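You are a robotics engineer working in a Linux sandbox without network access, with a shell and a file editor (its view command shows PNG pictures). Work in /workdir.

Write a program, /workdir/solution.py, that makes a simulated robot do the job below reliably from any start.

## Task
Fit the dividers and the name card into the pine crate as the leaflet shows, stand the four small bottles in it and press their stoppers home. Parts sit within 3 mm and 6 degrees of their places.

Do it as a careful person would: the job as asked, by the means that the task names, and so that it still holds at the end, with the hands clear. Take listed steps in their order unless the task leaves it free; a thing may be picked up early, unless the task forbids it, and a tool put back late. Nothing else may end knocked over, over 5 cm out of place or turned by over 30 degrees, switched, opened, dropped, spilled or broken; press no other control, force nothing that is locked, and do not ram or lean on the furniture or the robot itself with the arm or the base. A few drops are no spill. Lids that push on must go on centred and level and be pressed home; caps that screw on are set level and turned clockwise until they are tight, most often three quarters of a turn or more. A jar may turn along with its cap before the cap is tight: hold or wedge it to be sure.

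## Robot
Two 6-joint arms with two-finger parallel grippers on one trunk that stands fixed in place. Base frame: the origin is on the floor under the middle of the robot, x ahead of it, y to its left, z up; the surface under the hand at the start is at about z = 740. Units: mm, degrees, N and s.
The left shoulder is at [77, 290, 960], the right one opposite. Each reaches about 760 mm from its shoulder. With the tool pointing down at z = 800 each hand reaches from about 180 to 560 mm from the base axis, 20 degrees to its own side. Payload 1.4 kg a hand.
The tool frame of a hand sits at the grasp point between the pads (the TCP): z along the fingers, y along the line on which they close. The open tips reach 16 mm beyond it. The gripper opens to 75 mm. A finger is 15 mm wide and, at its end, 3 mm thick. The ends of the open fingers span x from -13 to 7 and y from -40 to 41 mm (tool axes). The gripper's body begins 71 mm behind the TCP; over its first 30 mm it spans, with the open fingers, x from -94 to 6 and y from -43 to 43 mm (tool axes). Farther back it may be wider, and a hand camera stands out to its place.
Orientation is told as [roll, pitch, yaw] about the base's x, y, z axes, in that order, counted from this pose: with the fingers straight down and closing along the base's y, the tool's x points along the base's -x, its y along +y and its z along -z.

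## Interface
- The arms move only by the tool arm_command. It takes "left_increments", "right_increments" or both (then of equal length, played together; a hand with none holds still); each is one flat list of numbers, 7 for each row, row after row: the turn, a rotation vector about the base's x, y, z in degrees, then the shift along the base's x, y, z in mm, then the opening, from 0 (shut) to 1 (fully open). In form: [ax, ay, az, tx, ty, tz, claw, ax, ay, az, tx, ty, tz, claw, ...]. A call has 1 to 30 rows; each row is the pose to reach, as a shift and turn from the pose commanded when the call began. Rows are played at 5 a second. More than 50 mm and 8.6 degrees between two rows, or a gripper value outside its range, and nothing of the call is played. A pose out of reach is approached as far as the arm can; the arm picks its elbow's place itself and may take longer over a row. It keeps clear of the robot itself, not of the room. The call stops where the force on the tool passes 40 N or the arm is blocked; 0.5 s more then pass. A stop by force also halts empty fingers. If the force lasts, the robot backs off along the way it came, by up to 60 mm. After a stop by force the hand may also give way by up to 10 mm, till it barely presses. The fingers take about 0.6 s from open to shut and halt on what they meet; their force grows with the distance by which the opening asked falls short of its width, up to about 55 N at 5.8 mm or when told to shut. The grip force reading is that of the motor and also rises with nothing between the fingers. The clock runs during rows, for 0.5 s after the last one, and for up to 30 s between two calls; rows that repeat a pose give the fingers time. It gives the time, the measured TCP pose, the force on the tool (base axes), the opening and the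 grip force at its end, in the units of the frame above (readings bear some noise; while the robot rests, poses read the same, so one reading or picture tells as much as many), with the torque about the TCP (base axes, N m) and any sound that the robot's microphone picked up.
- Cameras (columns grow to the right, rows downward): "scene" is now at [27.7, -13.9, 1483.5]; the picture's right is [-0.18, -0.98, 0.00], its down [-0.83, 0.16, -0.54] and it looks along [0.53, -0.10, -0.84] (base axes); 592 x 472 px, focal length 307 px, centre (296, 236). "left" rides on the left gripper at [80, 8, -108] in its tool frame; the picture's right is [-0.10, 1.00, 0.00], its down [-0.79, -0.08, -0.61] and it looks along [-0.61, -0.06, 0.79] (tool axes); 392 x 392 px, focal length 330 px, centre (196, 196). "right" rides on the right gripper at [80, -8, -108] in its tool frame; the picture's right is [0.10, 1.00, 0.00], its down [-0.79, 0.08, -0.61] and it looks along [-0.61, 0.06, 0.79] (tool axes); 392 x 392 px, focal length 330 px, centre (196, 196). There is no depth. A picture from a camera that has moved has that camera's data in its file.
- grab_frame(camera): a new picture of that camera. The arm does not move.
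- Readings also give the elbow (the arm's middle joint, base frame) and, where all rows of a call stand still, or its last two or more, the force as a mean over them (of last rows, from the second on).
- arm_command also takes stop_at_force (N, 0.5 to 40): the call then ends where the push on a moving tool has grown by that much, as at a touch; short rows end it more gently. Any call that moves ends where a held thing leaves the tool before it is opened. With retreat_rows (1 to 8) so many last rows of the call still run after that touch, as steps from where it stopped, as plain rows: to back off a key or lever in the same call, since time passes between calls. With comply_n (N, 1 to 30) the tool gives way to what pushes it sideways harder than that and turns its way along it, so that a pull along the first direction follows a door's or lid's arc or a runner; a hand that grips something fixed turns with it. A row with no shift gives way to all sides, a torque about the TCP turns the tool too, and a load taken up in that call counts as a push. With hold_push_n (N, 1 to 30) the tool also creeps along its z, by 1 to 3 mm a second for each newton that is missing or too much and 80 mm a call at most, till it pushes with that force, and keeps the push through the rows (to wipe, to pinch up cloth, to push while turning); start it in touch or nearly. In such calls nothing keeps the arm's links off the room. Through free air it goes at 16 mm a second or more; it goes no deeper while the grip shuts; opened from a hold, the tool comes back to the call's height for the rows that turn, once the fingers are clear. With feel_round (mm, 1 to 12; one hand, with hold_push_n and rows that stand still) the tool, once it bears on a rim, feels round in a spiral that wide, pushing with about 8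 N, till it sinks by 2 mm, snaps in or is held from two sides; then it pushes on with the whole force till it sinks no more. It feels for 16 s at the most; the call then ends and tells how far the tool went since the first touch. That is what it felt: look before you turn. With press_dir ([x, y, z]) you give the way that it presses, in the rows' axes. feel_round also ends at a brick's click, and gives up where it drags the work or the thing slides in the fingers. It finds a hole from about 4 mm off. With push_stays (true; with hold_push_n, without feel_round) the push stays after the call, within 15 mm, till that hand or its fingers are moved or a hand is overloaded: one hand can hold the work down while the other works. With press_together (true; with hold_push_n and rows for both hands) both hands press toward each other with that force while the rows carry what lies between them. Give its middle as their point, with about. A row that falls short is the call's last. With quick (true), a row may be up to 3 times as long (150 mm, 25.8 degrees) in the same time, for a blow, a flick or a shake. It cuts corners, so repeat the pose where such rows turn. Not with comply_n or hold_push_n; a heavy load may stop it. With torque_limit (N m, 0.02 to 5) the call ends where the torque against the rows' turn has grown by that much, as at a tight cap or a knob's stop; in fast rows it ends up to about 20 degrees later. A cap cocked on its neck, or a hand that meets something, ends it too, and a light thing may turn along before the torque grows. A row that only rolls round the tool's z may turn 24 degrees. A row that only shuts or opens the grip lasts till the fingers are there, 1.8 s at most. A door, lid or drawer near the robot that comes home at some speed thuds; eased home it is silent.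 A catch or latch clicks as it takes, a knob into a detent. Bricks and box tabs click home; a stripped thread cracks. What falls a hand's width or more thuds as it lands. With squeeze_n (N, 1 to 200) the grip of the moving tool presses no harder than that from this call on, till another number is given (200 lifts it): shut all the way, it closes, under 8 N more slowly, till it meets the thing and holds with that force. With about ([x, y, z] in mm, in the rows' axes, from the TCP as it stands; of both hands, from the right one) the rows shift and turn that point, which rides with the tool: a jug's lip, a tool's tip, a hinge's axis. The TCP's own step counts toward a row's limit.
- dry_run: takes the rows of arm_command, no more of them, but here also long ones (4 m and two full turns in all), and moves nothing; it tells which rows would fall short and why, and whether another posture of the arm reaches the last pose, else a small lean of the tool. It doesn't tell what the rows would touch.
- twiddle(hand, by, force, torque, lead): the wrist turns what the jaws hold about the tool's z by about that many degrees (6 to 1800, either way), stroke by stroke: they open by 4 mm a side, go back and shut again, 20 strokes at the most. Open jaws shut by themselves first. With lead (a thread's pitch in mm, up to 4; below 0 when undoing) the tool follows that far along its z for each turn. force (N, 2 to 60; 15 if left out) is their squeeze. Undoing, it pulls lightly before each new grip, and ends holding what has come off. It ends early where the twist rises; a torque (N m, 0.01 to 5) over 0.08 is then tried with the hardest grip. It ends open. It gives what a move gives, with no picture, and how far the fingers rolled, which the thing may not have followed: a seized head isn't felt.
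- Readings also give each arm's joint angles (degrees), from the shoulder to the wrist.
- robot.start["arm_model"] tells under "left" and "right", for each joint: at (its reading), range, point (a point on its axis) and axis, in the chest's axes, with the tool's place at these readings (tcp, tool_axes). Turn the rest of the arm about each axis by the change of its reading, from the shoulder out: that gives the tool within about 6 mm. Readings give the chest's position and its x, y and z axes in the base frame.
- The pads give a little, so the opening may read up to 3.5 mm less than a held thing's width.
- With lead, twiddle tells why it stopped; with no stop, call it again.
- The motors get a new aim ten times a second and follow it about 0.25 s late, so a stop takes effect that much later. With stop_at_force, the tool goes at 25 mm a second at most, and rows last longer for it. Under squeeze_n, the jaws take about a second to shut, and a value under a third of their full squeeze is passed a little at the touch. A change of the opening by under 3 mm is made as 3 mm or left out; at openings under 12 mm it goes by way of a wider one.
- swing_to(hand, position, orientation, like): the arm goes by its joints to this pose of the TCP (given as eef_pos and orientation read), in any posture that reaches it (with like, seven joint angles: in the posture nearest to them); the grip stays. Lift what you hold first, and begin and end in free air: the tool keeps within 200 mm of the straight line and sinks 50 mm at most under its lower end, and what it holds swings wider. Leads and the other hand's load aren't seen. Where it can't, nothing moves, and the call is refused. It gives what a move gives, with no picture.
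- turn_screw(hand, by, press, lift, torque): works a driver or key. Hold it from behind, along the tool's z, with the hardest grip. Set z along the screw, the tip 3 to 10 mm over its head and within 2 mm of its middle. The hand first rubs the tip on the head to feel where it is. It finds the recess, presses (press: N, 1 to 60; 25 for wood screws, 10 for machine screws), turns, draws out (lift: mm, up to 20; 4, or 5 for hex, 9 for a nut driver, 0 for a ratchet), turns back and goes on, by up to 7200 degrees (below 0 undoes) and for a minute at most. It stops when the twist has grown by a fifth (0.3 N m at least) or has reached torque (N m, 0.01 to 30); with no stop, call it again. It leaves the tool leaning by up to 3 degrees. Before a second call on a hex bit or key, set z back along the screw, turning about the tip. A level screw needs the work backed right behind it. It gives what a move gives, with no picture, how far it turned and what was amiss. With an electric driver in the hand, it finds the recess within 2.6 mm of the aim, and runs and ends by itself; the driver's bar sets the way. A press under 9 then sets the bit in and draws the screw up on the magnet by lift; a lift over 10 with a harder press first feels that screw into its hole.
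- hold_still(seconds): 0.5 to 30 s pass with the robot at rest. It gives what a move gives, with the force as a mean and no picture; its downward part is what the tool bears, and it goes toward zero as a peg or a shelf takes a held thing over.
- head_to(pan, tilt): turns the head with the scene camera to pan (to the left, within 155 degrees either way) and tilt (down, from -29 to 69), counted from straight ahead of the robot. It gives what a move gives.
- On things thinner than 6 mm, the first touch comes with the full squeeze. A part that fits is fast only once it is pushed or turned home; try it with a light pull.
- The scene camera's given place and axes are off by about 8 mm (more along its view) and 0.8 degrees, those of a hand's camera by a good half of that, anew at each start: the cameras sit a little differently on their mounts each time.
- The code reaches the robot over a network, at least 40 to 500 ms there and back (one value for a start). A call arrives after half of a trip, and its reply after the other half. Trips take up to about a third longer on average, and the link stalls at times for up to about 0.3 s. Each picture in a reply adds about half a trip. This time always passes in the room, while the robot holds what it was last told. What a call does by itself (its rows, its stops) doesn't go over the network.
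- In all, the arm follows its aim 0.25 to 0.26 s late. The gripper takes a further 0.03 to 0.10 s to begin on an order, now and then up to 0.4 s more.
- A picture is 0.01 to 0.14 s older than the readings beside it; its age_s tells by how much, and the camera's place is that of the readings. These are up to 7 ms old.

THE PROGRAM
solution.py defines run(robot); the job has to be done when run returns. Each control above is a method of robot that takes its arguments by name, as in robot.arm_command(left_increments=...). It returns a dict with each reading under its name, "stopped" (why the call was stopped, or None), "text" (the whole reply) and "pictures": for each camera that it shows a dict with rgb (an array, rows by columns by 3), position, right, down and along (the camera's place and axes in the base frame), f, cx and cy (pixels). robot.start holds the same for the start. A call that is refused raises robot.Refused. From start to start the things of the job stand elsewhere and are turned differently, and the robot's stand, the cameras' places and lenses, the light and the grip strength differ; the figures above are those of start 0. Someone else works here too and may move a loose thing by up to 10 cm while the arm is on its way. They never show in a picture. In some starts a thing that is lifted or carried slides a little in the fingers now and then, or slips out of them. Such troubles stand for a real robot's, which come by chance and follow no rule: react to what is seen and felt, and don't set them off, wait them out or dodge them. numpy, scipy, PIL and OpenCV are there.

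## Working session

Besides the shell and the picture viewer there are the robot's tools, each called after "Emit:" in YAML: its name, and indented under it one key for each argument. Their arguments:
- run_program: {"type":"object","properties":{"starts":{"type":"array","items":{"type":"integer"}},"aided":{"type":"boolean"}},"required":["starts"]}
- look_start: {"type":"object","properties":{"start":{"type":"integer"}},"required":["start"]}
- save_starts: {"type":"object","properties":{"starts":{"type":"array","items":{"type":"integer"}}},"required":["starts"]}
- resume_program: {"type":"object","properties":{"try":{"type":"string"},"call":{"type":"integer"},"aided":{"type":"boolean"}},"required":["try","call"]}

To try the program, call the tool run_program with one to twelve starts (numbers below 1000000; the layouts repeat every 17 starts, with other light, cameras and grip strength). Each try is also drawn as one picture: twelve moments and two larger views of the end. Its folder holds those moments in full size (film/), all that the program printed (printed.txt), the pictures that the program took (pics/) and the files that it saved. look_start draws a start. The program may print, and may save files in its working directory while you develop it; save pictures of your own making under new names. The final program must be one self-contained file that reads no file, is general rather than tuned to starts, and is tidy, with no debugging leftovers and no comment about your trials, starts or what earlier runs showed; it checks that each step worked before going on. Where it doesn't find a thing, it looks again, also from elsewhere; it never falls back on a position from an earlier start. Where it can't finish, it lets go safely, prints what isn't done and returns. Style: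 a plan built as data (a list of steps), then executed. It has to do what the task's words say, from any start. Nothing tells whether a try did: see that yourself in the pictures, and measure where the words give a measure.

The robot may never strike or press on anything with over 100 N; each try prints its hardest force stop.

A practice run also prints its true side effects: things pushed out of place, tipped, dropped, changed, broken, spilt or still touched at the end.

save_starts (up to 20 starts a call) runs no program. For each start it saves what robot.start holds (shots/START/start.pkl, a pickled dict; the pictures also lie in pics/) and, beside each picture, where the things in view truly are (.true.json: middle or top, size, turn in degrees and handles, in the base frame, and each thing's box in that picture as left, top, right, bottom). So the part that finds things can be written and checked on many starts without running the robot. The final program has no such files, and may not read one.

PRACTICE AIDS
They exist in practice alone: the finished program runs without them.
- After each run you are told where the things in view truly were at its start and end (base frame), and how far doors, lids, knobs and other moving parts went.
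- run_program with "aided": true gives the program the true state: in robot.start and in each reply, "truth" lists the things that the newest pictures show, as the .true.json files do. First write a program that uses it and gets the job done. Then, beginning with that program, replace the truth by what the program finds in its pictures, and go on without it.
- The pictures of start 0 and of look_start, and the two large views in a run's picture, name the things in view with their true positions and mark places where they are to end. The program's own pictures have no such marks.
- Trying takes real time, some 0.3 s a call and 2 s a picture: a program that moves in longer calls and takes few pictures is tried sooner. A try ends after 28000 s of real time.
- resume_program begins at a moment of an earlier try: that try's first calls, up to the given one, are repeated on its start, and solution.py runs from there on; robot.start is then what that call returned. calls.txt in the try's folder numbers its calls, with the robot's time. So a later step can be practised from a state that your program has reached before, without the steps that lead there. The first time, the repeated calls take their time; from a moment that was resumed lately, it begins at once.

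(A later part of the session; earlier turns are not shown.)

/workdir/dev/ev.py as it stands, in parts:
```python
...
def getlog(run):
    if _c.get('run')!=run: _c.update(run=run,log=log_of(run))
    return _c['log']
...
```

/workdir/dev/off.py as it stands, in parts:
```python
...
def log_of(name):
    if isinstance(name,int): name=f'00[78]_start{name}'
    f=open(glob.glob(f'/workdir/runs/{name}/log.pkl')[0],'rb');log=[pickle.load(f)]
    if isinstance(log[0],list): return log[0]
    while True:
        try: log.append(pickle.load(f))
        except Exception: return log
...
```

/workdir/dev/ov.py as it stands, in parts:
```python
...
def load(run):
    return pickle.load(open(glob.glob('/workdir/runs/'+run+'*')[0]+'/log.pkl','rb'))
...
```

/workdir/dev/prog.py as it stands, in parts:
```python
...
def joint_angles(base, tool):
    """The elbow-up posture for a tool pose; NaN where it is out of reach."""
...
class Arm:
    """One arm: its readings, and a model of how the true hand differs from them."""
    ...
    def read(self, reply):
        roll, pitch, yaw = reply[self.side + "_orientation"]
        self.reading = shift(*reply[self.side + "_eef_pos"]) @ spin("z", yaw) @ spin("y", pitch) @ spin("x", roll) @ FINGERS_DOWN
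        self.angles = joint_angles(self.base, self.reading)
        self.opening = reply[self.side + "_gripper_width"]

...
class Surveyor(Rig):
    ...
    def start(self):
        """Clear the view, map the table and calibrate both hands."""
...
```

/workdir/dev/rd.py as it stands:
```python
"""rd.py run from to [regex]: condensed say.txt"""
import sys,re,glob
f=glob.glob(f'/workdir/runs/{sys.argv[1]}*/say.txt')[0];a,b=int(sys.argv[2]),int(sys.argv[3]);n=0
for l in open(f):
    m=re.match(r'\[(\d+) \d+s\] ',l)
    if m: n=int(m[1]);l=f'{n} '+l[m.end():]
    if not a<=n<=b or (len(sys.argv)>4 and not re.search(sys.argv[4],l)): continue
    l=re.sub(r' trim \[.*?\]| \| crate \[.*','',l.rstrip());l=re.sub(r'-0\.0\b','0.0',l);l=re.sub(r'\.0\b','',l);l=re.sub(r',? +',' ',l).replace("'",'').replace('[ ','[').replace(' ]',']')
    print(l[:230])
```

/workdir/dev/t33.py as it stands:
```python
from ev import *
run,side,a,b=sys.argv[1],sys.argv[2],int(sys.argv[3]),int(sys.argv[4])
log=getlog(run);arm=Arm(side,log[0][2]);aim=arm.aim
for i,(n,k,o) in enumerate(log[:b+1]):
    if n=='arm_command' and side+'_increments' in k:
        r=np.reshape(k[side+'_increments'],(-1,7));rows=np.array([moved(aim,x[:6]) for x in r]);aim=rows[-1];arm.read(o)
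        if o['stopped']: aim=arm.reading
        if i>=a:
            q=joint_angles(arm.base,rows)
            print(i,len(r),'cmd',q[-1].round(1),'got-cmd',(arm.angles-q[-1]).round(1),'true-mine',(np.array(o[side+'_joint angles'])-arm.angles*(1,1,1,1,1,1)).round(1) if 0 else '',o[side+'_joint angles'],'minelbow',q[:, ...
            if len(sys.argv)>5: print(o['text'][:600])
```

```bash
cd /workdir; cat src/c_arm.py src/f_rig.py
```

```text
# -------------------------------------------------------------------------------- arms

LINKS = [(shift(), "z"), (shift(20), "y"), (shift(z=264), "y"), (shift(245, 0, 60), "y"), (shift(74), "z"), (shift(), "x")]
FLANGE = shift(166.3, 0, -44) @ spin("y", 90)
LIMITS = np.array([[-120, -80, -70, -87, -85, -116], [120, 115, 83, 87, 85, 116]], float)
STRETCHED = -58.0  # the elbow angle beyond which too little reach is left for corrections
LEVERS = np.array([8.0, 8.0, 6.0, 4.0, 3.0, 2.0])  # mm that the hand sweeps per degree of each joint
STIFFNESS = np.radians([80.0, 80.0, 80.0, 10.0, 10.0, 10.0])  # N m per degree
FINGERS_DOWN = spin("y", 180)
WIDEST = 75.0
ARM_BALLS = {1: [(0, 0, z, 52) for z in (90, 180, 264)],
             2: [(x, 0, 58, 46) for x in (30, 85, 140, 195, 245)],
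             3: [(37, 0, 0, 38), (74, 0, 0, 38), (74, 0, 35, 36), (74, 0, 62, 36)]}
FOREARM, HAND = 3, 12  # where their balls begin in the list of an arm's balls


def joint_frames(base, angles):
    """The frames of the six joints and of the tool; angles may hold many postures."""
    frames = [base]
    for k, (link, axis) in enumerate(LINKS):
        frames.append(frames[-1] @ link @ spin(axis, angles[..., k]))
    return frames[1:] + [frames[-1] @ FLANGE]


def joint_angles(base, tool):
    """The elbow-up posture for a tool pose; NaN where it is out of reach."""
    wrist = inverse(base) @ tool @ inverse(FLANGE)
    pan = np.degrees(np.arctan2(wrist[..., 1, 3], wrist[..., 0, 3]))
    wrist = spin("z", -pan) @ wrist
    pitch = np.arctan2(-wrist[..., 2, 0], wrist[..., 0, 0])
    swing = np.arcsin(np.clip(wrist[..., 1, 0], -1, 1))
    roll = np.arctan2(-wrist[..., 1, 2], wrist[..., 1, 1])
    out, up = wrist[..., 0, 3] - 20 - 74 * np.cos(pitch), wrist[..., 2, 3] + 74 * np.sin(pitch)
    upper, fore = 264.0, np.hypot(245, 60)
    with np.errstate(invalid="ignore"):
        bend = np.arccos((out ** 2 + up ** 2 - upper ** 2 - fore ** 2) / (2 * upper * fore))
    shoulder = np.arctan2(out, up) - np.arctan2(fore * np.sin(bend), upper + fore * np.cos(bend))
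    elbow = bend - np.arctan2(245, 60)
    return np.degrees(np.stack([np.radians(pan), shoulder, elbow, pitch - shoulder - elbow, swing, roll], -1))


def weight_torques(frames, loads):
    """Torques (N m) that weights put on the joints. A load is (frame, point, newtons)."""
    torques = np.zeros(frames[0].shape[:-2] + (6,))
    for index, point, weight in loads:
        centre = apply(frames[index], [point])[..., 0, :]
        for k, (_, name) in enumerate(LINKS[:index + 1]):
            arm, axis = centre - place_of(frames[k]), frames[k][..., :3, "xyz".index(name)]
            torques[..., k] += weight * (arm[..., 0] * axis[..., 1] - arm[..., 1] * axis[..., 0]) / 1000
    return torques


def hand_balls(opening, camera_side):
    """Balls that cover the gripper and its camera, in the tool frame."""
    balls = [(x, y, -85, 23) for x in (-78, -56, -32, -10) for y in (-28, 0, 28)]
    balls += [(-44, 0, -115, 35), (-44, 0, -145, 35), (88, 8 * camera_side, -116, 31)]
    balls += [(x, 4 * camera_side, -128, 16) for x in (0, 28, 56)]
    for z, back, thickness, count in ((13.2, -7, 3, 3), (6, -14, 4.5, 3), (-3, -22, 6, 3), (-14, -32, 9, 3),
                                      (-26, -43, 14, 3), (-40, -57, 20, 3), (-55, -80, 28, 4)):
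        radius = max(thickness / 2 + 1, 3)
        balls += [(x, side * (opening + thickness) / 2, z, radius)
                  for x in np.linspace(back + radius, 7 - radius, count) for side in (1, -1)]
    return np.array(balls, float)


class Arm:
    """One arm: its readings, and a model of how the true hand differs from them."""

    OWN_WEIGHT = [(1, (0, 0, 132), 13.0), (2, (122, 0, 30), 10.0), (3, (60, 0, 0), 8.0), (5, (70, 0, -8), 7.5)]
    # joint offsets, sag per N m, error of the base, error of the tool
    USUAL = np.r_[np.zeros(6), 0, 0.04, 0.03, 0.3, 0.1, 0, 0, -0.7, 0, 0, 0, 0, 0, 0, 0, 0, 0, -1.5]
    SPREAD = np.r_[0.6, 1.5, 1.5, 2.2, 2.0, 2.5, 1e-3, 0.05, 0.12, 0.4, 0.3, 1e-3,
                   0.6, 0.7, 1.0, 14, 10, 10, 0.2, 0.2, 0.2, 1, 1, 2]

    def __init__(self, side, start):
        self.side, self.sign = side, 1 if side == "left" else -1
        self.base = shift(60, 300 * self.sign, 960)
        self.read(start)
        self.aim, self.goal = self.reading, self.angles
        self.claw, self.squeeze = min(1.0, self.opening / WIDEST), None
        self.mount = self.rated_mount = inverse(self.reading) @ camera_pose(start["pictures"][side])
        self.errors = self.USUAL.copy()
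        self.doubt = 22.0
        self.sightings = []
        self.nudge = np.eye(4)  # what the model still misses here, as last measured
        self.claim = []  # postures that the other arm has to leave free
        self.tint = None  # that of the board in its camera
        self.held = self.grip = None  # grip: the held thing's pose in the tool frame
        self.weight = 0.0
        self.trim = np.zeros(3)  # how far beyond its goal the tool has to be sent here

    def read(self, reply):
        roll, pitch, yaw = reply[self.side + "_orientation"]
        self.reading = shift(*reply[self.side + "_eef_pos"]) @ spin("z", yaw) @ spin("y", pitch) @ spin("x", roll) @ FINGERS_DOWN
        self.angles = joint_angles(self.base, self.reading)
        self.opening = reply[self.side + "_gripper_width"]

    def _play(self, angles, errors):
        return errors[:6] + errors[6:12] * weight_torques(joint_frames(self.base, angles), self.OWN_WEIGHT)

    def frames(self, angles, errors=None):
        """The true frames of the joints and the tool at these joint readings."""
        errors = self.errors if errors is None else errors
        frames = joint_frames(self.nudge @ self.base @ motion(errors[12:18]), angles + self._play(angles, errors))
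        return frames[:6] + [frames[6] @ motion(errors[18:])]

    def tool(self, angles=None):
        return self.frames(self.angles if angles is None else angles)[6]

    def solve(self, tool):
        """The joint readings at which the tool truly has this pose."""
        true = joint_angles(self.nudge @ self.base @ motion(self.errors[12:18]), tool @ inverse(motion(self.errors[18:])))
        return true - self._play(true - self._play(true, self.errors), self.errors)

    def balls(self, angles, opening):
        """Centres and radii of balls that cover the arm; those of the hand come last."""
        frames = self.frames(angles)
        groups = [(frames[k], np.array(balls, float)) for k, balls in ARM_BALLS.items()]
        groups.append((frames[6], hand_balls(opening, self.sign)))
        return (np.concatenate([apply(frame, balls[:, :3]) for frame, balls in groups], -2),
                np.concatenate([balls[:, 3] for _, balls in groups]))

    def space(self):
        """The balls of the arm as it stands and in the postures that it has claimed."""
        centres, radii = self.balls(np.array([self.angles, *self.claim]), self.opening)
        return centres.reshape(-1, 3), np.tile(radii, len(centres))

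    def calibrate(self):
        """Fit the error model to the camera poses that were measured on the crate."""
        angles, cameras, weights = map(np.array, zip(*self.sightings))

        def misfit(scaled):
            tools = self.frames(angles, self.USUAL + scaled * self.SPREAD)[6]
            off = difference(cameras @ inverse(self.mount), tools)
            return np.r_[np.einsum("nij,nj->ni", weights, off).ravel(), scaled]

        scaled = least_squares(misfit, (self.errors - self.USUAL) / self.SPREAD, loss="soft_l1", f_scale=2.5, ftol=1e-4).x
        self.errors = self.USUAL + scaled * self.SPREAD
        self.doubt = max(2.0, 14.0 - 3 * len(angles))


def joint_room(angles):
    """Degrees left to the nearest joint limit; below zero where the posture is out of reach."""
    return np.nan_to_num(np.minimum(angles - LIMITS[0], LIMITS[1] - angles).min(-1), nan=-90.0)


def within_reach(arm, tools):
    """The tool poses, each turned outward as far as it takes to keep the elbow bent.

    The turn suits a plate in its rack: it is about the plate's foot, and mostly about the upright.
    """
    result = np.array(tools).reshape(-1, 4, 4)
    axes = unit(np.cross(result[:, :3, 2], (place_of(result) - place_of(arm.base)) * (1, 1, 0)) * (1, 1, 2.5))
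    steps = np.array([about(place - 60 * UP, np.r_[0.5 * axis, 0, 0, 0]) for place, axis in zip(place_of(result), axes)])
    for _ in range(30):
        short = ~(arm.solve(result)[:, 2] > STRETCHED + 2)
        if not short.any():
            break
        result[short] = steps[short] @ result[short]
    return result.reshape(np.shape(tools))


def sweep(a, b):
    return norm((a - b) * LEVERS)


# ---------------------------------------------------------------------- moving, looking

FRICTION = np.array([0.28, 0.5, 0.5, 0.42, 0.42, 0.35])  # degrees by which each joint may trail its command
FADING = np.array([2.1, -1.85, 1.6, -1.35, 1.1, -0.9, 0.7, -0.5, 0.3, 0])
PARKED = np.array([55.0, 0, -10, 80, 0, 0])
BOTTLE_WEIGHT, BOTTLE_BALANCE = 3.55, (0, 0, 70)
FULL_SQUEEZE, LIGHT_SQUEEZE = 200, 12


class Rig:
    """The robot's motions and pictures."""

    def __init__(self, robot):
        self.robot = robot
        self.arms = [Arm(side, robot.start) for side in ("left", "right")]
        self.room = Room(self.arms)
        self.head_error = np.eye(4)
        self.heard = ""

    def command(self, control, **arguments):
        try:
            reply = getattr(self.robot, control)(**arguments)
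        except self.robot.Refused as refusal:
            raise Trouble(f"{control} was refused: {refusal}")
        if "left_eef_pos" in reply:
            for arm in self.arms:
                arm.read(reply)
        self.heard += str(reply.get("heard") or "")
        return reply

    def play(self, arm, angles, **options):
        """Command the arm through these postures, one a row."""
        rows, last = [], arm.aim
        for pose in joint_frames(arm.base, np.clip(np.atleast_2d(angles), *(LIMITS + [[0.1], [-0.1]])))[6]:
            step = difference(pose, last)
            rows += list(between(last, pose, int(max(norm(step[:3]) / 8, norm(step[3:]) / 45)) + 1))
            last = pose
        for chunk in np.array_split(np.array(rows), (len(rows) - 1) // 30 + 1):
            increments = np.c_[difference(chunk, arm.aim), np.full(len(chunk), arm.claw)]
            reply = self.command("arm_command", **{arm.side + "_increments": increments.ravel().tolist()}, **options)
            arm.aim = chunk[-1]
            if reply["stopped"]:
                arm.aim, arm.goal = arm.reading, arm.angles
                raise Trouble(f"the {arm.side} arm was stopped: {reply['stopped']}")

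    def lead(self, arm, angles):
        """The command at which the arm, with its load, comes to rest at these angles."""
        return angles - arm.weight * yielding(arm, angles, apply(arm.grip, [BOTTLE_BALANCE])[0]) if arm.weight else angles

    def follow(self, arm, path, pitch=34.0):
        rows = []
        for a, b in zip(path, path[1:]):
            rows += [*along_path(a, b, pitch), b]
        self.play(arm, self.lead(arm, np.array(rows + [path[-1]])))
        arm.goal, arm.trim = path[-1], np.zeros(3)

    def travel(self, arm, goal):
        """Take the arm to a posture by a free way; the other arm makes room if it must."""
        if joint_room(goal) < 0:
            raise Trouble(f"out of the {arm.side} arm's reach")
        other, load = self.room.other(arm), arm.held and (arm.held.shape, arm.grip)
        crowded = self.room.clearance(arm, goal, load=load)[0] < min(15, self.room.clearance(arm, goal, load=load, alone=True)[0])
        path = None if crowded else self.room.route(arm, goal)
        if path is None and not self.parked(other):
            self.park(other)
            path = self.room.route(arm, goal)
        if path is None:
            raise Trouble(f"no free way for the {arm.side} arm")
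        self.follow(arm, path)

    def parked(self, arm):
        return sweep(arm.angles, PARKED * (arm.sign, 1, 1, 1, 1, 1)) < 40

    def park(self, arm):
        if not self.parked(arm):
            path = self.room.route(arm, PARKED * (arm.sign, 1, 1, 1, 1, 1))
            if path is None:
                raise Trouble(f"no free way out for the {arm.side} arm")
            self.follow(arm, path)

    def glide(self, arm, tools, pitch=8.0, shake=0.0, calm=0.0, pivot=(0, 0, 0)):
        """Move the tool along straight lines through these poses, pitch mm a row.

        A dither frees the joints from their friction: shake is its strength on the way, and calm
        that with which it begins to fade at the end. It leaves the pivot (tool frame) nearly still.
        """
        last, rows = arm.tool(arm.goal), []
        for tool in tools:
            step = difference(tool, last)
            rows += list(between(last, tool, int(max(norm(step[3:]), 4 * norm(step[:3])) / pitch) + 1))
            last = tool
        angles, goal = arm.solve(shift(*arm.trim) @ rows), arm.solve(last)
        if joint_room(np.r_[angles, [goal]]).min() < -1:
            raise Trouble(f"out of the {arm.side} arm's reach")
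        fading = FADING[abs(FADING) <= 2.1 * calm]
        dither = np.r_[-1.6 * shake * (-1.0) ** np.arange(len(angles))[::-1] * np.sign(fading[0] + 1e-9), fading]
        angles = np.r_[angles, [angles[-1]] * len(fading)]
        self.play(arm, self.lead(arm, angles) + np.outer(dither, quiet_dither(arm, angles[-1], pivot)))
        arm.goal = goal

    def settle(self, arm, tool, pivot=(0, 0, 0), within=0.9, shake=0.0):
        """Bring the tool to this pose in free air, trimming the command until the pivot rests there."""
        for _ in range(4):
            self.glide(arm, [tool], pitch=5, shake=shake, calm=1, pivot=pivot)
            lag = self.lag(arm, pivot)
            arm.trim = np.clip(arm.trim - 0.5 * lag, -5, 5)
            if norm(lag * (1, 1, 0.3)) < within:
                return

    def lag(self, arm, point=(0, 0, 0)):
        """How far a point of the hand is from where it was sent."""
        return (apply(arm.tool(), [point]) - apply(arm.tool(arm.goal), [point]))[0]

    def set_fingers(self, arm, opening, rows=4, squeeze=FULL_SQUEEZE):
        if (arm.claw, arm.squeeze) != (opening / WIDEST, squeeze):
            arm.claw, arm.squeeze = opening / WIDEST, squeeze
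            self.play(arm, [joint_angles(arm.base, arm.aim)] * rows, squeeze_n=squeeze)

    def view(self, arm):
        """A new picture from a hand's camera."""
        picture = self.command("grab_frame", camera=arm.side)["pictures"][arm.side]
        other = self.room.other(arm)
        view = View(picture, arm.tool() @ arm.mount, other.balls(other.angles, other.opening), arm)
        view.mask_fingers()
        return view

    def overview(self):
        """A new picture from the head's camera."""
        picture = self.command("grab_frame", camera="scene")["pictures"]["scene"]
        centres, radii = map(np.concatenate, zip(*(arm.balls(arm.angles, arm.opening) for arm in self.arms)))
        return View(picture, camera_pose(picture) @ self.head_error, (centres, radii + 8))


def yielding(arm, angles, point):
    """Degrees by which the joints give way to one newton that pulls down on a point of the hand."""
    return weight_torques(joint_frames(arm.base, angles), [(6, point, 1.0)]) / STIFFNESS


def quiet_dither(arm, angles, pivot):
    """The pattern of joint steps, each as large as its friction, that moves the pivot least."""
    patterns = np.array(list(itertools.product((1,), *[(1, -1)] * 5))) * FRICTION
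    points = apply(joint_frames(arm.base, np.r_[[angles], angles + patterns])[6], [pivot])[:, 0]
    return patterns[np.argmin(norm(points[1:] - points[0]))]
```

```bash
cd /workdir; python3 dev/rd.py 012_start90 300 345 | head -60; cd dev; python3 t33.py 012_start90 right 295 335
```

```text
300 release lag [1.81 -0.1 1.48]
303 look left 226 0.67 [-245. 90. 178.]
308 gauge [bottle bottle crate] n [[118 115 0] [25 111 0] [136 123 0]] sup [0.8 0.8 0.99] x [[0.1 -0.3 0.2 -0.2 -0.8 -0.4] [0.1 0 0 -0.1 -0.1 -0.2] [0 0 0 0 0 0] [0 0 0 -1.3 2 -0.1] [0 0 0 -0.1 0.4 0]]
308 truth bottle [31. -36. 103.] tilt 0 yaw 66 | err [0.2 0.1 -0.1] lean 0 yaw -0.4
308 truth bottle [32. 33. 103.] tilt 0 yaw 48 | err [-1.8 1.3 -0.1] lean 0.2 yaw -0.4
308 ===== stand the front left bottle in the crate
308 plan bottle [291. -295. 844.] 0 right tilt 45 [-2. 0. 180.] lean 0 score 34 direct
311 gauge [bottle] n [[99]] sup [0.85] x [[0.1 -0.2 0 -0.7 -3 2.9]]
311 truth bottle [-137. -384. 95.] tilt 0 yaw -4 | err [2.2 -4.9 2.5] lean 0 yaw -0.4
316 gauge [bottle] n [[99 84]] sup [0.79] x [[0 -0.1 0 -0.2 0.4 0.2]]
316 truth bottle [-137. -384. 95.] tilt 0 yaw -4 | err [1.8 -4.6 2.7] lean 0.1 yaw -0.4
321 closed 0 lag [-24.13 -0.09 48.71] off [0.27 -1.26 0.4 13.46 0.22 54.58]
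321 TROUBLE the fingers missed the bottle
321 ===== stand the front left bottle in the crate
326 survey None [(array([291. -296. 749.]) 0 0.96) (array([492. -343. 740.]) 0 0.91)]
326 survey None [(array([278. -184. 749.]) 0 1) (array([428. -141. 748.]) 0 1) (array([291. -48. 749.]) 0 1) (array([544. -226. 749.]) 0 0.96) (array([215. -326. 740.]) 0 0.59) (array([460. -309. 750.]) 0 0.59) (array([208. -405. 
326 plan bottle [290. -298. 847.] 0 right tilt 40 [-2. 0. 180.] lean 0 score 35 direct
329 gauge [bottle] n [[0]] sup [0.] x [[0 0 0 0 0 0]]
329 truth bottle [-137. -384. 95.] tilt 0 yaw -4 | err [1.8 -4.6 2.7] lean 0.1 yaw -0.4
329 TROUBLE the bottle is not where it was seen
329 ===== stand the front left bottle in the crate
332 survey None [(array([291. -296. 749.]) 0 0.96) (array([492. -343. 740.]) 0 0.92)]
332 survey None [(array([278. -184. 749.]) 0 1) (array([428. -141. 748.]) 0 1) (array([291. -48. 749.]) 0 1) (array([544. -225. 749.]) 0 0.96) (array([216. -326. 740.]) 0 0.59)]
332 plan bottle [291. -296. 844.] 0 right tilt 40 [-2. 0. 180.] lean 0 score 35 direct
334 gauge [bottle] n [[0]] sup [0.] x [[0 0 0 0 0 0]]
334 truth bottle [-137. -384. 95.] tilt 0 yaw -4 | err [3.3 -2.2 -0.5] lean 0.3 yaw -0.4
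334 TROUBLE the bottle is not where it was seen
334 ===== stand the front left bottle in the crate
337 survey None [(array([291. -296. 749.]) 0 0.97) (array([492. -343. 740.]) 0 0.93)]
337 survey None [(array([278. -184. 749.]) 0 1) (array([428. -141. 748.]) 0 1) (array([291. -48. 749.]) 0 1) (array([544. -225. 749.]) 0 0.96) (array([216. -327. 740.]) 0 0.63)]
337 plan bottle [291. -296. 844.] 0 right tilt 40 [-2. 0. 180.] lean 0 score 35 direct
339 gauge [bottle] n [[0]] sup [0.] x [[0 0 0 0 0 0]]
339 truth bottle [-137. -384. 95.] tilt 0 yaw -4 | err [3.2 -2.2 -0.5] lean 0.3 yaw -0.4
339 TROUBLE the bottle is not where it was seen
339 ===== stand the front left bottle in the crate
342 survey None [(array([290. -296. 749.]) 0 0.97) (array([492. -343. 740.]) 0 0.93)]
342 survey None [(array([278. -184. 749.]) 0 1) (array([428. -141. 748.]) 0 1) (array([291. -48. 749.]) 0 1) (array([544. -226. 749.]) 0 0.96) (array([211. -339. 740.]) 0 0.6) (array([200. 49. 740.]) 0 0.57)]
342 plan bottle [291. -295. 844.] 0 right tilt 40 [-2. 0. 180.] lean 0 score 35 direct
344 gauge [bottle] n [[0]] sup [0.] x [[0 0 0 0 0 0]]
344 truth bottle [-137. -384. 95.] tilt 0 yaw -4 | err [2.9 -1.9 -0.1] lean 0.3 yaw -0.4
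344 TROUBLE the bottle is not where it was seen
344 ===== stand the front left bottle in the crate
309 4 cmd [ 33.5   9.1  -1.9  54.5   9.3 -18.1] got-cmd [-0.1 -0.  -0.1  0.1  0.1 -0. ] true-mine  [33.4, 9.1, 0.0, 88.0, 54.6, 80.6, -18.1] minelbow -1.9 
310 24 cmd [  7.1 -56.   55.7  41.4  -6.8   3.6] got-cmd [-0.3  2.2 -5.8  4.   0.2 -0.4] true-mine  [6.8, -53.9, 0.0, 139.9, 45.5, 96.6, 3.2] minelbow 0.7 
312 17 cmd [  4.3 -50.9  59.8  31.9  -4.9   1.6] got-cmd [ 2.3 -2.5 -9.5 12.4 -1.6  1.5] true-mine  [6.7, -53.4, 0.0, 140.3, 44.3, 96.5, 3.1] minelbow 55.6 
313 11 cmd [  3.5 -49.5  60.7  29.5  -4.3   1. ] got-cmd [ 1.5 -2.4 -9.6 12.8 -0.5  0.6] true-mine  [5.0, -51.9, 0.0, 141.1, 42.3, 94.9, 1.6] minelbow 59.8 
314 11 cmd [  3.2 -49.5  60.7  29.5  -4.1   0.8] got-cmd [ 1.8 -2.4 -9.5 12.9 -1.2  1.1] true-mine  [4.9, -51.9, 0.0, 141.2, 42.4, 95.2, 1.8] minelbow 59.8 
315 11 cmd [  3.1 -49.5  60.7  29.5  -4.    0.7] got-cmd [ 1.5 -2.4 -9.4 12.7 -0.7  0.6] true-mine  [4.7, -51.8, 0.0, 141.3, 42.2, 94.8, 1.4] minelbow 59.8 
317 15 cmd [  2.8 -44.6  63.1  22.2  -3.8   0.6] got-cmd [  1.7  -6.2 -11.7  19.4  -0.9   0.7] true-mine  [4.4, -50.8, 0.0, 141.4, 41.5, 94.6, 1.2] minelbow 60.4 
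318 11 cmd [  2.8 -44.6  63.1  22.2  -3.8   0.6] got-cmd [  1.5  -6.2 -11.4  18.9  -0.7   0.5] true-mine  [4.2, -50.9, 0.0, 141.8, 41.0, 94.4, 1.0] minelbow 62.2 
319 11 cmd [  2.9 -44.6  63.1  22.2  -3.8   0.6] got-cmd [  1.4  -6.2 -11.4  19.   -0.5   0.6] true-mine  [4.3, -50.8, 0.0, 141.7, 41.1, 94.4, 1.2] minelbow 62.2 
320 11 cmd [  2.8 -44.6  63.1  22.2  -3.8   0.6] got-cmd [  1.3  -6.1 -11.6  19.1  -0.5   0.5] true-mine  [4.2, -50.8, 0.0, 141.6, 41.2, 94.4, 1.2] minelbow 62.2 
321 8 cmd [  2.8 -44.6  63.1  22.2  -3.8   0.6] got-cmd [  1.5  -6.1 -11.6  19.   -0.7   0.7] true-mine  [4.4, -50.8, 0.0, 141.6, 41.2, 94.5, 1.3] minelbow 63.1 
322 4 cmd [  2.8 -44.6  63.1  22.2  -3.8   0.6] got-cmd [  1.4  -6.2 -11.5  19.   -0.7   0.7] true-mine  [4.3, -50.8, 0.0, 141.6, 41.1, 94.5, 1.3] minelbow 63.1 
323 9 cmd [  2.8 -44.6  52.9  32.4  -3.8   0.6] got-cmd [  1.6  -3.  -12.1  16.4  -0.7   0.7] true-mine  [4.4, -47.7, 0.0, 130.8, 48.7, 94.6, 1.3] minelbow 52.9 
325 24 cmd [-55.  -0. -10.  80.  -0.   0.] got-cmd [ 7.7 -7.5 -5.1  6.9  1.5 -4.6] true-mine  [-47.3, -7.4, 0.0, 74.8, 86.9, 88.5, -4.6] minelbow -10.0 
327 4 cmd [-55.   0. -10.  80.  -0.   0.] got-cmd [ 7.7 -7.5 -5.2  7.   1.4 -4.7] true-mine  [-47.3, -7.5, 0.0, 74.8, 86.9, 88.5, -4.7] minelbow -10.0 
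328 26 cmd [  4.6 -50.   50.9  44.8  -4.8   2.1] got-cmd [-50.7  41.2 -66.   42.2   6.3  -6.9] true-mine  [-46.1, -8.8, 0.0, 75.0, 87.0, 88.5, -4.8] minelbow -13.8 
330 9 cmd [  4.6 -46.7  39.7  52.8  -4.8   2.1] got-cmd [-50.5  38.  -54.7  34.2   6.3  -6.8] true-mine  [-46.0, -8.8, 0.0, 75.0, 87.0, 88.4, -4.8] minelbow 39.7 
331 12 cmd [-55.  -0. -10.  80.  -0.   0.] got-cmd [ 8.8 -8.7 -5.3  6.9  1.6 -4.7] true-mine  [-46.2, -8.6, 0.0, 74.6, 87.0, 88.4, -4.7] minelbow -13.8 
333 27 cmd [  6.2 -49.1  51.3  44.   -5.9   3.2] got-cmd [-51.   39.6 -66.7  43.1   7.3  -7.9] true-mine  [-44.7, -9.6, 0.0, 74.6, 87.1, 88.6, -4.7] minelbow -12.3 
335 9 cmd [  6.2 -46.1  40.1  52.1  -5.9   3.2] got-cmd [-50.9  36.5 -55.6  34.9   7.3  -7.9] true-mine  [-44.7, -9.5, 0.0, 74.5, 87.1, 88.6, -4.7] minelbow 40.1 
```

```bash
cd /workdir/dev; python3 - <<'E'
from ev import *
log=getlog('012_start90')
for i in (310,312,313,317,323,325,327,328,331):
    n,k,o=log[i]
    t=o['text']
    print(i,n,len(k.get('right_increments',[]))//7, re.sub(r'left_[a-z_ ]+: [^\n]*\n','',t)[:900].replace('\n',' | '))
    print()
print(log[310][2].keys())
E
grep -n "^31[0-9]\|^32[0-9]" ../runs/012_start90/calls.txt | head -30
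```

```text
310 arm_command 24 time_s: 758.9 | right_eef_pos: [257.8, -293.2, 1000.6] | right_orientation: [-3.0, -48.7, 2.0] | right_wrist_force: [0.7, 1.8, 2.0] | right_wrist_torque: [-0.02, 0.03, -0.04] | right_gripper_width: 52.1 | right_gripper_force: 0.0 | right_joint angles: [6.8, -53.9, 0.0, 139.9, 45.5, 96.6, 3.2] | right_elbow: [-132.0, -322.8, 1116.0] | right hand out of reach, approached as far as the arm can: row 21 (row 21: the arm would meet the robot's body; short by 7.0 mm and 0.0 degrees) | right joints allow a turn about the tool's z of: [130.0, -140.0] | chest position: [0.0, -0.2, 960.1] | chest axes: [[1.0, 0.0, 0.0], [0.0, 1.0, 0.0], [0.0, 0.0, 1.0]] | head pan, tilt: [-1.9, 57.9]

312 arm_command 17 time_s: 760.6 | right_eef_pos: [261.4, -293.1, 999.7] | right_orientation: [-3.0, -49.1, 2.0] | right_wrist_force: [-0.9, 0.2, 2.3] | right_wrist_torque: [0.0, -0.01, -0.04] | right_gripper_width: 52.1 | right_gripper_force: 0.1 | right_joint angles: [6.7, -53.4, 0.0, 140.3, 44.3, 96.5, 3.1] | right_elbow: [-131.0, -321.9, 1116.9] | right hand out of reach, approached as far as the arm can: row 2 (row 2: the arm would meet the robot's body; short by 5.0 mm and 1.0 degrees) | right joints allow a turn about the tool's z of: [130.0, -140.0] | chest position: [0.0, -0.2, 960.1] | chest axes: [[1.0, 0.0, 0.0], [0.0, 1.0, 0.0], [0.0, 0.0, 1.0]] | head pan, tilt: [-1.9, 57.9]

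313 arm_command 11 time_s: 763.6 | right_eef_pos: [267.0, -294.8, 994.2] | right_orientation: [-3.0, -48.5, 2.5] | right_wrist_force: [-0.5, 1.4, 0.5] | right_wrist_torque: [-0.02, -0.01, 0.01] | right_gripper_width: 52.1 | right_gripper_force: 0.1 | right_joint angles: [5.0, -51.9, 0.0, 141.1, 42.3, 94.9, 1.6] | right_elbow: [-127.0, -315.9, 1123.0] | right joints allow a turn about the tool's z of: [130.0, -130.0] | chest position: [0.0, -0.2, 960.1] | chest axes: [[1.0, 0.0, 0.0], [0.0, 1.0, 0.0], [0.0, 0.0, 1.0]] | head pan, tilt: [-1.9, 57.9]

317 arm_command 15 time_s: 771.5 | right_eef_pos: [269.5, -296.3, 990.7] | right_orientation: [-3.3, -47.9, 2.6] | right_wrist_force: [-1.3, -0.3, -0.3] | right_wrist_torque: [-0.03, 0.01, 0.01] | right_gripper_width: 52.1 | right_gripper_force: 0.1 | right_joint angles: [4.4, -50.8, 0.0, 141.4, 41.5, 94.6, 1.2] | right_elbow: [-123.9, -314.1, 1127.0] | right hand out of reach, approached as far as the arm can: row 2 (row 2: the arm would meet the robot's body; short by 4.0 mm and 1.0 degrees) | right joints allow a turn about the tool's z of: [130.0, -130.0] | chest position: [0.0, -0.2, 960.1] | chest axes: [[1.0, 0.0, 0.0], [0.0, 1.0, 0.0], [0.0, 0.0, 1.0]] | head pan, tilt: [-1.9, 57.9]

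323 arm_command 9 time_s: 787.9 | right_eef_pos: [270.7, -295.9, 1034.0] | right_orientation: [-3.1, -48.2, 2.5] | right_wrist_force: [-1.6, -0.8, -1.2] | right_wrist_torque: [-0.02, -0.01, 0.05] | right_gripper_width: 20.1 | right_gripper_force: 0.1 | right_joint angles: [4.4, -47.7, 0.0, 130.8, 48.7, 94.6, 1.3] | right_elbow: [-115.0, -314.1, 1138.1] | right joints allow a turn about the tool's z of: [130.0, -130.0] | chest position: [0.0, -0.2, 960.1] | chest axes: [[1.0, 0.0, 0.0], [0.0, 1.0, 0.0], [0.0, 0.0, 1.0]] | head pan, tilt: [-1.9, 57.9]

325 arm_command 24 time_s: 799.1 | right_eef_pos: [232.4, -485.6, 1135.7] | right_orientation: [-0.7, -25.7, -42.2] | right_wrist_force: [-1.0, 1.9, -2.8] | right_wrist_torque: [-0.1, -0.07, 0.02] | right_gripper_width: 20.1 | right_gripper_force: 0.0 | right_joint angles: [-47.3, -7.4, 0.0, 74.8, 86.9, 88.5, -4.6] | right_elbow: [50.0, -289.9, 1222.0] | right hand out of reach, approached as far as the arm can: row 18 (row 18: joint 4 at its end (1 is at the shoulder); short by 5.0 mm and 1.0 degrees) | right joints allow a turn about the tool's z of: [130.0, -120.0] | chest position: [0.0, -0.2, 960.1] | chest axes: [[1.0, 0.0, 0.0], [0.0, 1.0, 0.0], [0.0, 0.0, 1.0]] | head pan, tilt: [-1.9, 57.9]

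327 arm_command 4 time_s: 803.1 | right_eef_pos: [232.3, -485.7, 1135.8] | right_orientation: [-0.8, -25.7, -42.1] | right_wrist_force: [0.5, 0.5, 0.3] | right_mean force: [0.78, -0.2, 0.19] | right_wrist_torque: [-0.01, -0.04, 0.0] | right_gripper_width: 52.1 | right_gripper_force: 0.0 | right_joint angles: [-47.3, -7.5, 0.0, 74.8, 86.9, 88.5, -4.7] | right_elbow: [50.0, -289.1, 1222.0] | right joints allow a turn about the tool's z of: [130.0, -120.0] | chest position: [0.0, -0.2, 960.1] | chest axes: [[1.0, 0.0, 0.0], [0.0, 1.0, 0.0], [0.0, 0.0, 1.0]] | head pan, tilt: [-1.9, 57.9]

328 arm_command 26 time_s: 804.4 | right_eef_pos: [233.3, -478.8, 1140.3] | right_orientation: [-0.9, -26.8, -40.7] | right_wrist_force: [1.1, -2.9, 3.8] | right_wrist_torque: [0.0, -0.04, 0.09] | right_gripper_width: 52.1 | right_gripper_force: 0.0 | right_joint angles: [-46.1, -8.8, 0.0, 75.0, 87.0, 88.5, -4.8] | right_elbow: [46.0, -285.1, 1221.1] | right hand out of reach, approached as far as the arm can: row 1 (row 1: joint 4 at its end (1 is at the shoulder); short by 34.0 mm and 6.0 degrees) | right joints allow a turn about the tool's z of: [130.0, -120.0] | chest position: [0.0, -0.2, 960.1] | chest axes: [[1.0, 0.0, 0.0], [0.0, 1.0, 0.0], [0.0, 0.0, 1.0]] | head pan, tilt: [-1.9, 57.9]

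331 arm_command 12 time_s: 807.0 | right_eef_pos: [233.7, -479.7, 1141.4] | right_orientation: [-0.8, -27.1, -40.9] | right_wrist_force: [-0.5, 1.6, -1.6] | right_wrist_torque: [-0.05, -0.05, 0.0] | right_gripper_width: 52.1 | right_gripper_force: 0.1 | right_joint angles: [-46.2, -8.6, 0.0, 74.6, 87.0, 88.4, -4.7] | right_elbow: [45.9, -286.0, 1221.1] | right hand out of reach, approached as far as the arm can: row 1 (row 1: joint 4 at its end (1 is at the shoulder); short by 30.0 mm and 6.0 degrees) | right joints allow a turn about the tool's z of: [130.0, -120.0] | chest position: [0.0, -0.2, 960.1] | chest axes: [[1.0, 0.0, 0.0], [0.0, 1.0, 0.0], [0.0, 0.0, 1.0]] | head pan, tilt: [-1.9, 57.9]

dict_keys(['stopped', 'text', 'time_s', 'left_eef_pos', 'left_orientation', 'left_wrist_force', 'left_wrist_torque', 'left_gripper_width', 'left_gripper_force', 'left_joint angles', 'left_elbow', 'right_eef_pos', 'right_orientation', 'right_wrist_force', 'right_wrist_torque', 'right_gripper_width', 'right_gripper_force', 'right_joint angles', 'right_elbow', 'right hand out of reach, approached as far as the arm can', "right joints allow a turn about the tool's z of", 'chest position', 'chest axes', 'head pan, tilt', 'truth', 'pictures'])
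310:310 758.9 s arm_command
311:311 759.2 s grab_frame
312:312 760.6 s arm_command
313:313 763.6 s arm_command
314:314 766.7 s arm_command
315:315 769.7 s arm_command
316:316 770.0 s grab_frame
317:317 771.5 s arm_command
318:318 774.5 s arm_command
319:319 777.5 s arm_command
320:320 780.6 s arm_command
321:321 783.4 s arm_command
322:322 785.2 s arm_command
323:323 787.9 s arm_command
324:324 794.6 s arm_command
325:325 799.1 s arm_command
326:326 799.4 s grab_frame
327:327 803.1 s arm_command
328:328 804.4 s arm_command
329:329 804.7 s grab_frame
```

```bash
cd /workdir/dev; cat > t42.py <<'E'
"""rows that fell short, over batches"""
from ev import *
for pat in sys.argv[1:]:
  for d in sorted(glob.glob(f'/workdir/runs/{pat}*')):
    run=os.path.basename(d)
    try: log=log_of(run)
    except Exception as e: continue
    c=0
    for i,(n,k,o) in enumerate(log):
        for key in o:
            if 'out of reach' in key:
                side=key.split()[0];c+=1
                if c<=4: print(run,i,side,len(k.get(side+'_increments',[]))//7,o[key],Arm(side,log[0][2]).base[1,3],joint_angles(Arm(side,log[0][2]).base,(lambda a:(a.read(o),a.reading)[1])(Arm(side,log[0][2]))).round(0),o[side+'_eef_pos'])
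    if c: print(run,'total',c)
E
python3 t42.py 009 010 011 012 2>&1 | cut -c1-260
```

```text
012_start90 310 right 24 row 21 (row 21: the arm would meet the robot's body; short by 7.0 mm and 0.0 degrees) -300.0 [  7. -54.  50.  45.  -7.   3.] [257.8, -293.2, 1000.6]
012_start90 312 right 17 row 2 (row 2: the arm would meet the robot's body; short by 5.0 mm and 1.0 degrees) -300.0 [  7. -53.  50.  44.  -7.   3.] [261.4, -293.1, 999.7]
012_start90 317 right 15 row 2 (row 2: the arm would meet the robot's body; short by 4.0 mm and 1.0 degrees) -300.0 [  4. -51.  51.  42.  -5.   1.] [269.5, -296.3, 990.7]
012_start90 325 right 24 row 18 (row 18: joint 4 at its end (1 is at the shoulder); short by 5.0 mm and 1.0 degrees) -300.0 [-47.  -7. -15.  87.   2.  -5.] [232.4, -485.6, 1135.7]
012_start90 total 26
012_start96 304 left 17 row 5 (row 5: the arm would meet the robot's body; short by 8.0 mm and 1.0 degrees) 300.0 [-34.  -4.  62.   5.  17. -32.] [291.0, 175.0, 818.4]
012_start96 305 left 11 row 1 (row 1: the arm would meet the robot's body; short by 7.0 mm and 1.0 degrees) 300.0 [-34.  -4.  62.   5.  17. -32.] [291.0, 175.0, 818.4]
012_start96 309 left 15 row 1 (row 1: the arm would meet the robot's body; short by 5.0 mm and 1.0 degrees) 300.0 [-34.  -3.  62.   4.  17. -32.] [292.8, 175.2, 816.9]
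012_start96 310 left 11 row 3 (row 3: the arm would meet the robot's body; short by 3.0 mm and 3.0 degrees) 300.0 [-33.  -4.  62.   3.  16. -32.] [292.0, 175.6, 817.7]
012_start96 total 33
012_start98 341 left 18 row 11 (row 11: the arm would meet the other arm; short by 4.0 mm and 2.0 degrees) 300.0 [-50.  41.   1.  18.  -1.  -2.] [374.2, -85.8, 807.6]
012_start98 375 right 17 row 1 (row 1: the arm would meet the robot's body; short by 6.0 mm and 1.0 degrees) -300.0 [  4. -19.  72.  -0.   3.  -6.] [295.8, -279.6, 829.0]
012_start98 376 right 11 row 1 (row 1: the arm would meet the robot's body; short by 9.0 mm and 1.0 degrees) -300.0 [  4. -19.  72.  -0.   3.  -6.] [295.7, -279.6, 828.9]
012_start98 377 right 11 row 4 (row 4: the arm would meet the robot's body; short by 3.0 mm and 3.0 degrees) -300.0 [  3. -17.  72.  -1.   4.  -6.] [294.3, -278.4, 824.6]
012_start98 total 33
```

```bash
cd /workdir; cat src/e1_room.py; python3 - <<'E'
import pickle
s=pickle.load(open('/workdir/shots/0/start.pkl','rb'))
import json
print(json.dumps(s['arm_model']['right'])[:1500])
E
```

```text
# -------------------------------------------------------------------- room and routing

RACKS = [("long divider", LONG_DIVIDER, (-20, 230)), ("short divider", SHORT_DIVIDER, (70, 230)), ("name card", CARD, (-100, 230))]
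STOPPER_BLOCK = box(-108, -11, -384, -300, 0, 18)
TRUNK = box(-250, 120, -150, 150, 300, 1600)


class Room:
    """What stands where, and how the arms get round it."""

    def __init__(self, arms):
        self.arms = arms
        self.board = shift(480, 80, BOARD_Z)
        self.things = []
        self.random = np.random.default_rng(0)

    def other(self, arm):
        return next(a for a in self.arms if a is not arm)

    def fixtures(self):
        """The table, the board with its racks and block, the leaflet behind it, and the trunk."""
        on_board = [BOARD_SOLID, STOPPER_BLOCK, box(215, 600, -300, 170, -20, 270), box(330, 600, -1500, 1500, -20, 1000),
                    box(-215, 600, -1500, 1500, -200, TABLE_Z - BOARD_Z)]
        for _, shape, (x, y) in RACKS:
            half = shape.solids[0].half + 4
            on_board.append(box(x - half[0], x + half[0], y - half[1], y + half[1], 0, 14))
        return [Solid(self.board @ s.pose, s.half, s.round) for s in on_board] + [TRUNK]

    def solids(self, without=(), grown=False):
        """The solids of all things that stand on their own."""
        held = [arm.held for arm in self.arms]
        return [s for thing in self.things if thing not in without and thing not in held
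                for s in thing.solids(grown=thing.doubt * grown)]

    def ground(self, points):
        """Height of the surface under each point."""
        on_board = (abs(apply(inverse(self.board), points)[:, :2]) < BOARD_SOLID.half[:2]).all(1)
        return np.where(on_board, BOARD_Z, TABLE_Z)

    def clearance(self, arm, angles, opening=None, without=(), load=None, alone=False):
        """For each posture, how far the arm and its load (shape, pose in the tool frame) keep from everything."""
        angles = np.atleast_2d(angles)
        result = np.full(len(angles), -100.0)
        possible = np.flatnonzero(joint_room(angles) >= 0)
        solids = Solids(self.fixtures() + self.solids(without, grown=True))
        other_centres, other_radii = self.other(arm).space()
        for chunk in np.array_split(possible, len(possible) // 64 + 1) if len(possible) else []:
            centres, radii = arm.balls(angles[chunk], arm.opening if opening is None else opening)
            if load:
                shape, grip = load
                centres = np.concatenate([centres, apply(arm.tool(angles[chunk]) @ grip, shape.balls[:, :3])], 1)
                radii = np.r_[radii, shape.balls[:, 3]]
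            gaps = (solids.distance(centres[:, FOREARM:]) - radii[FOREARM:]).min(1)
            own = norm(centres[:, HAND:, None] - centres[:, None, :FOREARM + 4]) - radii[HAND:, None] - radii[:FOREARM + 4]
            gaps[own.min((1, 2)) < 8] = -50
            if not alone:
                big = other_radii > 10
                apart = norm(centres[:, :, None] - other_centres[big]) - radii[:, None] - other_radii[big]
                gaps = np.minimum(gaps, apart.min((1, 2)) - 30)
            result[chunk] = gaps
        return result

    def route(self, arm, goal):
        """Postures that lead the arm, with what it holds, to the goal; None if there is no way."""
        load = arm.held and (arm.held.shape, arm.grip)
        ends = np.clip(np.array([arm.angles, goal]), *LIMITS)
        end_gaps = self.clearance(arm, ends, load=load)
        upright = bool(load) and arm.held.shape is BOTTLE
        leans = [lean_of(tool @ arm.grip) for tool in arm.tool(ends)] if upright else [180]

        def height(angles):
            centres, radii = arm.balls(angles, arm.opening)
            return (centres[..., 2] - radii).min(-1)

        def allowed(angles, margin, level):
            away = sweep(angles[:, None], ends)
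            needed = np.minimum(margin + arm.doubt, (end_gaps - 1 + 0.15 * away).min(1))
            good = self.clearance(arm, angles, load=load) >= needed
            good &= height(angles) >= np.minimum(level, (height(ends) - 2 + 0.3 * away).min(1))
            if upright:
                good &= (arm.tool(angles) @ arm.grip)[:, 2, 2] >= np.cos(np.radians(max(leans) + 12)) - (max(leans) > 80)
            return good

        aloft = 0 if load else BOARD_Z + BOTTLE_HEIGHT + 20  # an empty hand stays above whatever may have been moved
        for margin, level, count in ((40, aloft, 150), (22, aloft, 300), (22, 0, 300), (12, 0, 600), *[(6, 0, 900)] * 3):
            stops = self._stops(arm, ends, count, upright)
            nodes = np.r_[ends, stops[allowed(stops, margin, level)]]
            path = shortest_path(nodes, lambda angles: allowed(angles, margin, level).all())
            if path is not None:
                return path
        return None

    def _stops(self, arm, ends, count, upright):
        """Random postures through which a route may lead."""
        random, tools = self.random, arm.tool(ends)
        share = random.uniform(-0.2, 1.2, count).clip(0, 1)
        middle = ends[0] + share[:, None] * (ends[1] - ends[0])
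        nearest = tools[(share > 0.5).astype(int)]
        places = place_of(arm.tool(middle)) + (random.normal(0, 1, (count, 3)) + 0.8 * UP) * random.uniform(10, 130, (count, 1))
        poses = spin("z", middle[:, 0] - ends[(share > 0.5).astype(int), 0] + random.normal(0, 20, count)) @ nearest
        poses = poses @ spin("y", random.normal(0, 4 if upright else 20, count))
        poses[:, :3, 3] = places
        backs = [tool @ shift(z=-d) for tool in tools for d in (30, 70, 120)]
        ups = [shift(z=d) @ tool for tool in tools for d in (30, 70, 120, 200)]
        stops = arm.solve(np.r_[poses, backs, ups])
        if not upright:
            stops = np.r_[stops, middle[::3] + random.normal(0, 16, middle[::3].shape)]
        return stops[joint_room(stops) > 1]

    def viewpoints(self, arm, target, distances, without=(), count=5000):
        """Free postures from which the arm's camera faces the target's points, and the share of them that it sees."""
        random, middle = self.random, target.mean(0)
        bearing = np.degrees(np.arctan2(*(middle - place_of(arm.base))[1::-1]))
        tools = (spin("z", bearing + random.uniform(-100, 100, count)) @ spin("y", random.uniform(-50, 30, count))
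                 @ spin("x", random.normal(0, 12, count)) @ FINGERS_DOWN)
        ray = unit(np.c_[random.uniform(-0.1, 0.1, count), random.uniform(-0.35, -0.05, count), np.ones(count)])
        aimed = apply(arm.mount, ray * random.uniform(*distances, (count, 1)))
        tools[:, :3, 3] = middle - np.einsum("nij,nj->ni", tools[:, :3, :3], aimed)
        angles = arm.solve(tools)
        angles = angles[joint_room(angles) > 4][:400]
        angles = angles[self.clearance(arm, angles, WIDEST) > 22 + arm.doubt]
        other = self.other(arm)
        balls, solids = other.balls(other.angles, other.opening), Solids(self.solids(without))
        return angles, np.array([(in_frame(camera, target) & in_sight(place_of(camera), target, solids, balls)).mean()
                                 for camera in arm.tool(angles) @ arm.mount])


def in_frame(camera, points):
    """Which points a hand's camera has in its picture, beside or between its open fingers."""
    x, y, depth = apply(inverse(camera), points).T
    return (abs(x) < 0.56 * depth) & (y > -0.56 * depth) & (y < np.where(abs(x) > 0.17 * depth, -0.12, 0.36) * depth)


def along_path(a, b, pitch):
    count = int(sweep(a, b) / pitch) + 1
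    return a + (b - a) * (np.arange(1, count + 1) / count)[:, None]


def shortest_path(nodes, allowed):
    """The shortest way from node 0 to node 1; legs are checked only when a way would use them."""
    lengths = sweep(nodes[:, None], nodes) + 60
    checked = np.zeros(lengths.shape, bool)
    for _ in range(150):
        previous = dijkstra(lengths, indices=0, return_predecessors=True)[1]
        if previous[1] < 0:
            return None
        way = [1]
        while way[0] != 0:
            way.insert(0, previous[way[0]])
        for a, b in zip(way, way[1:]):
            if not checked[a, b]:
                checked[a, b] = checked[b, a] = True
                samples = along_path(nodes[a], nodes[b], 14)
                if not (allowed(samples[2::5] if len(samples) > 5 else samples) and allowed(samples)):
                    lengths[a, b] = lengths[b, a] = 0
                    break
        else:
            return nodes[way]
    return None
{"at": [-38.42, 4.05, 0.0, 99.26, 76.13, 90.53, -38.28], "range": [[-148.0, 173.0], [-88.0, 118.0], [0.0, 0.0], [2.0, 175.0], [-88.0, 88.0], [2.0, 178.0], [-118.0, 118.0]], "point": [[60.0, -300.0, -40.9], [75.7, -312.4, 0.0], [75.7, -312.4, 0.0], [90.3, -324.0, 263.3], [287.9, -480.7, 265.3], [319.4, -505.7, 191.7], [288.5, -481.7, 156.0]], "axis": [[0.0, 0.0, 1.0], [0.6214, 0.7835, 0.0], [0.0, 0.0, 0.0], [0.6214, 0.7835, 0.0], [0.6214, 0.7835, 0.0], [-0.7835, 0.6214, -0.0098], [0.0019, -0.0133, -0.9999]], "slides": [false, false, false, false, false, false, false], "tcp": [244.8, -483.3, 25.0], "tool_axes": [[-1.0, 0.0024, -0.0019], [0.0024, 0.9999, -0.0133], [0.0019, -0.0133, -0.9999]]}
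```

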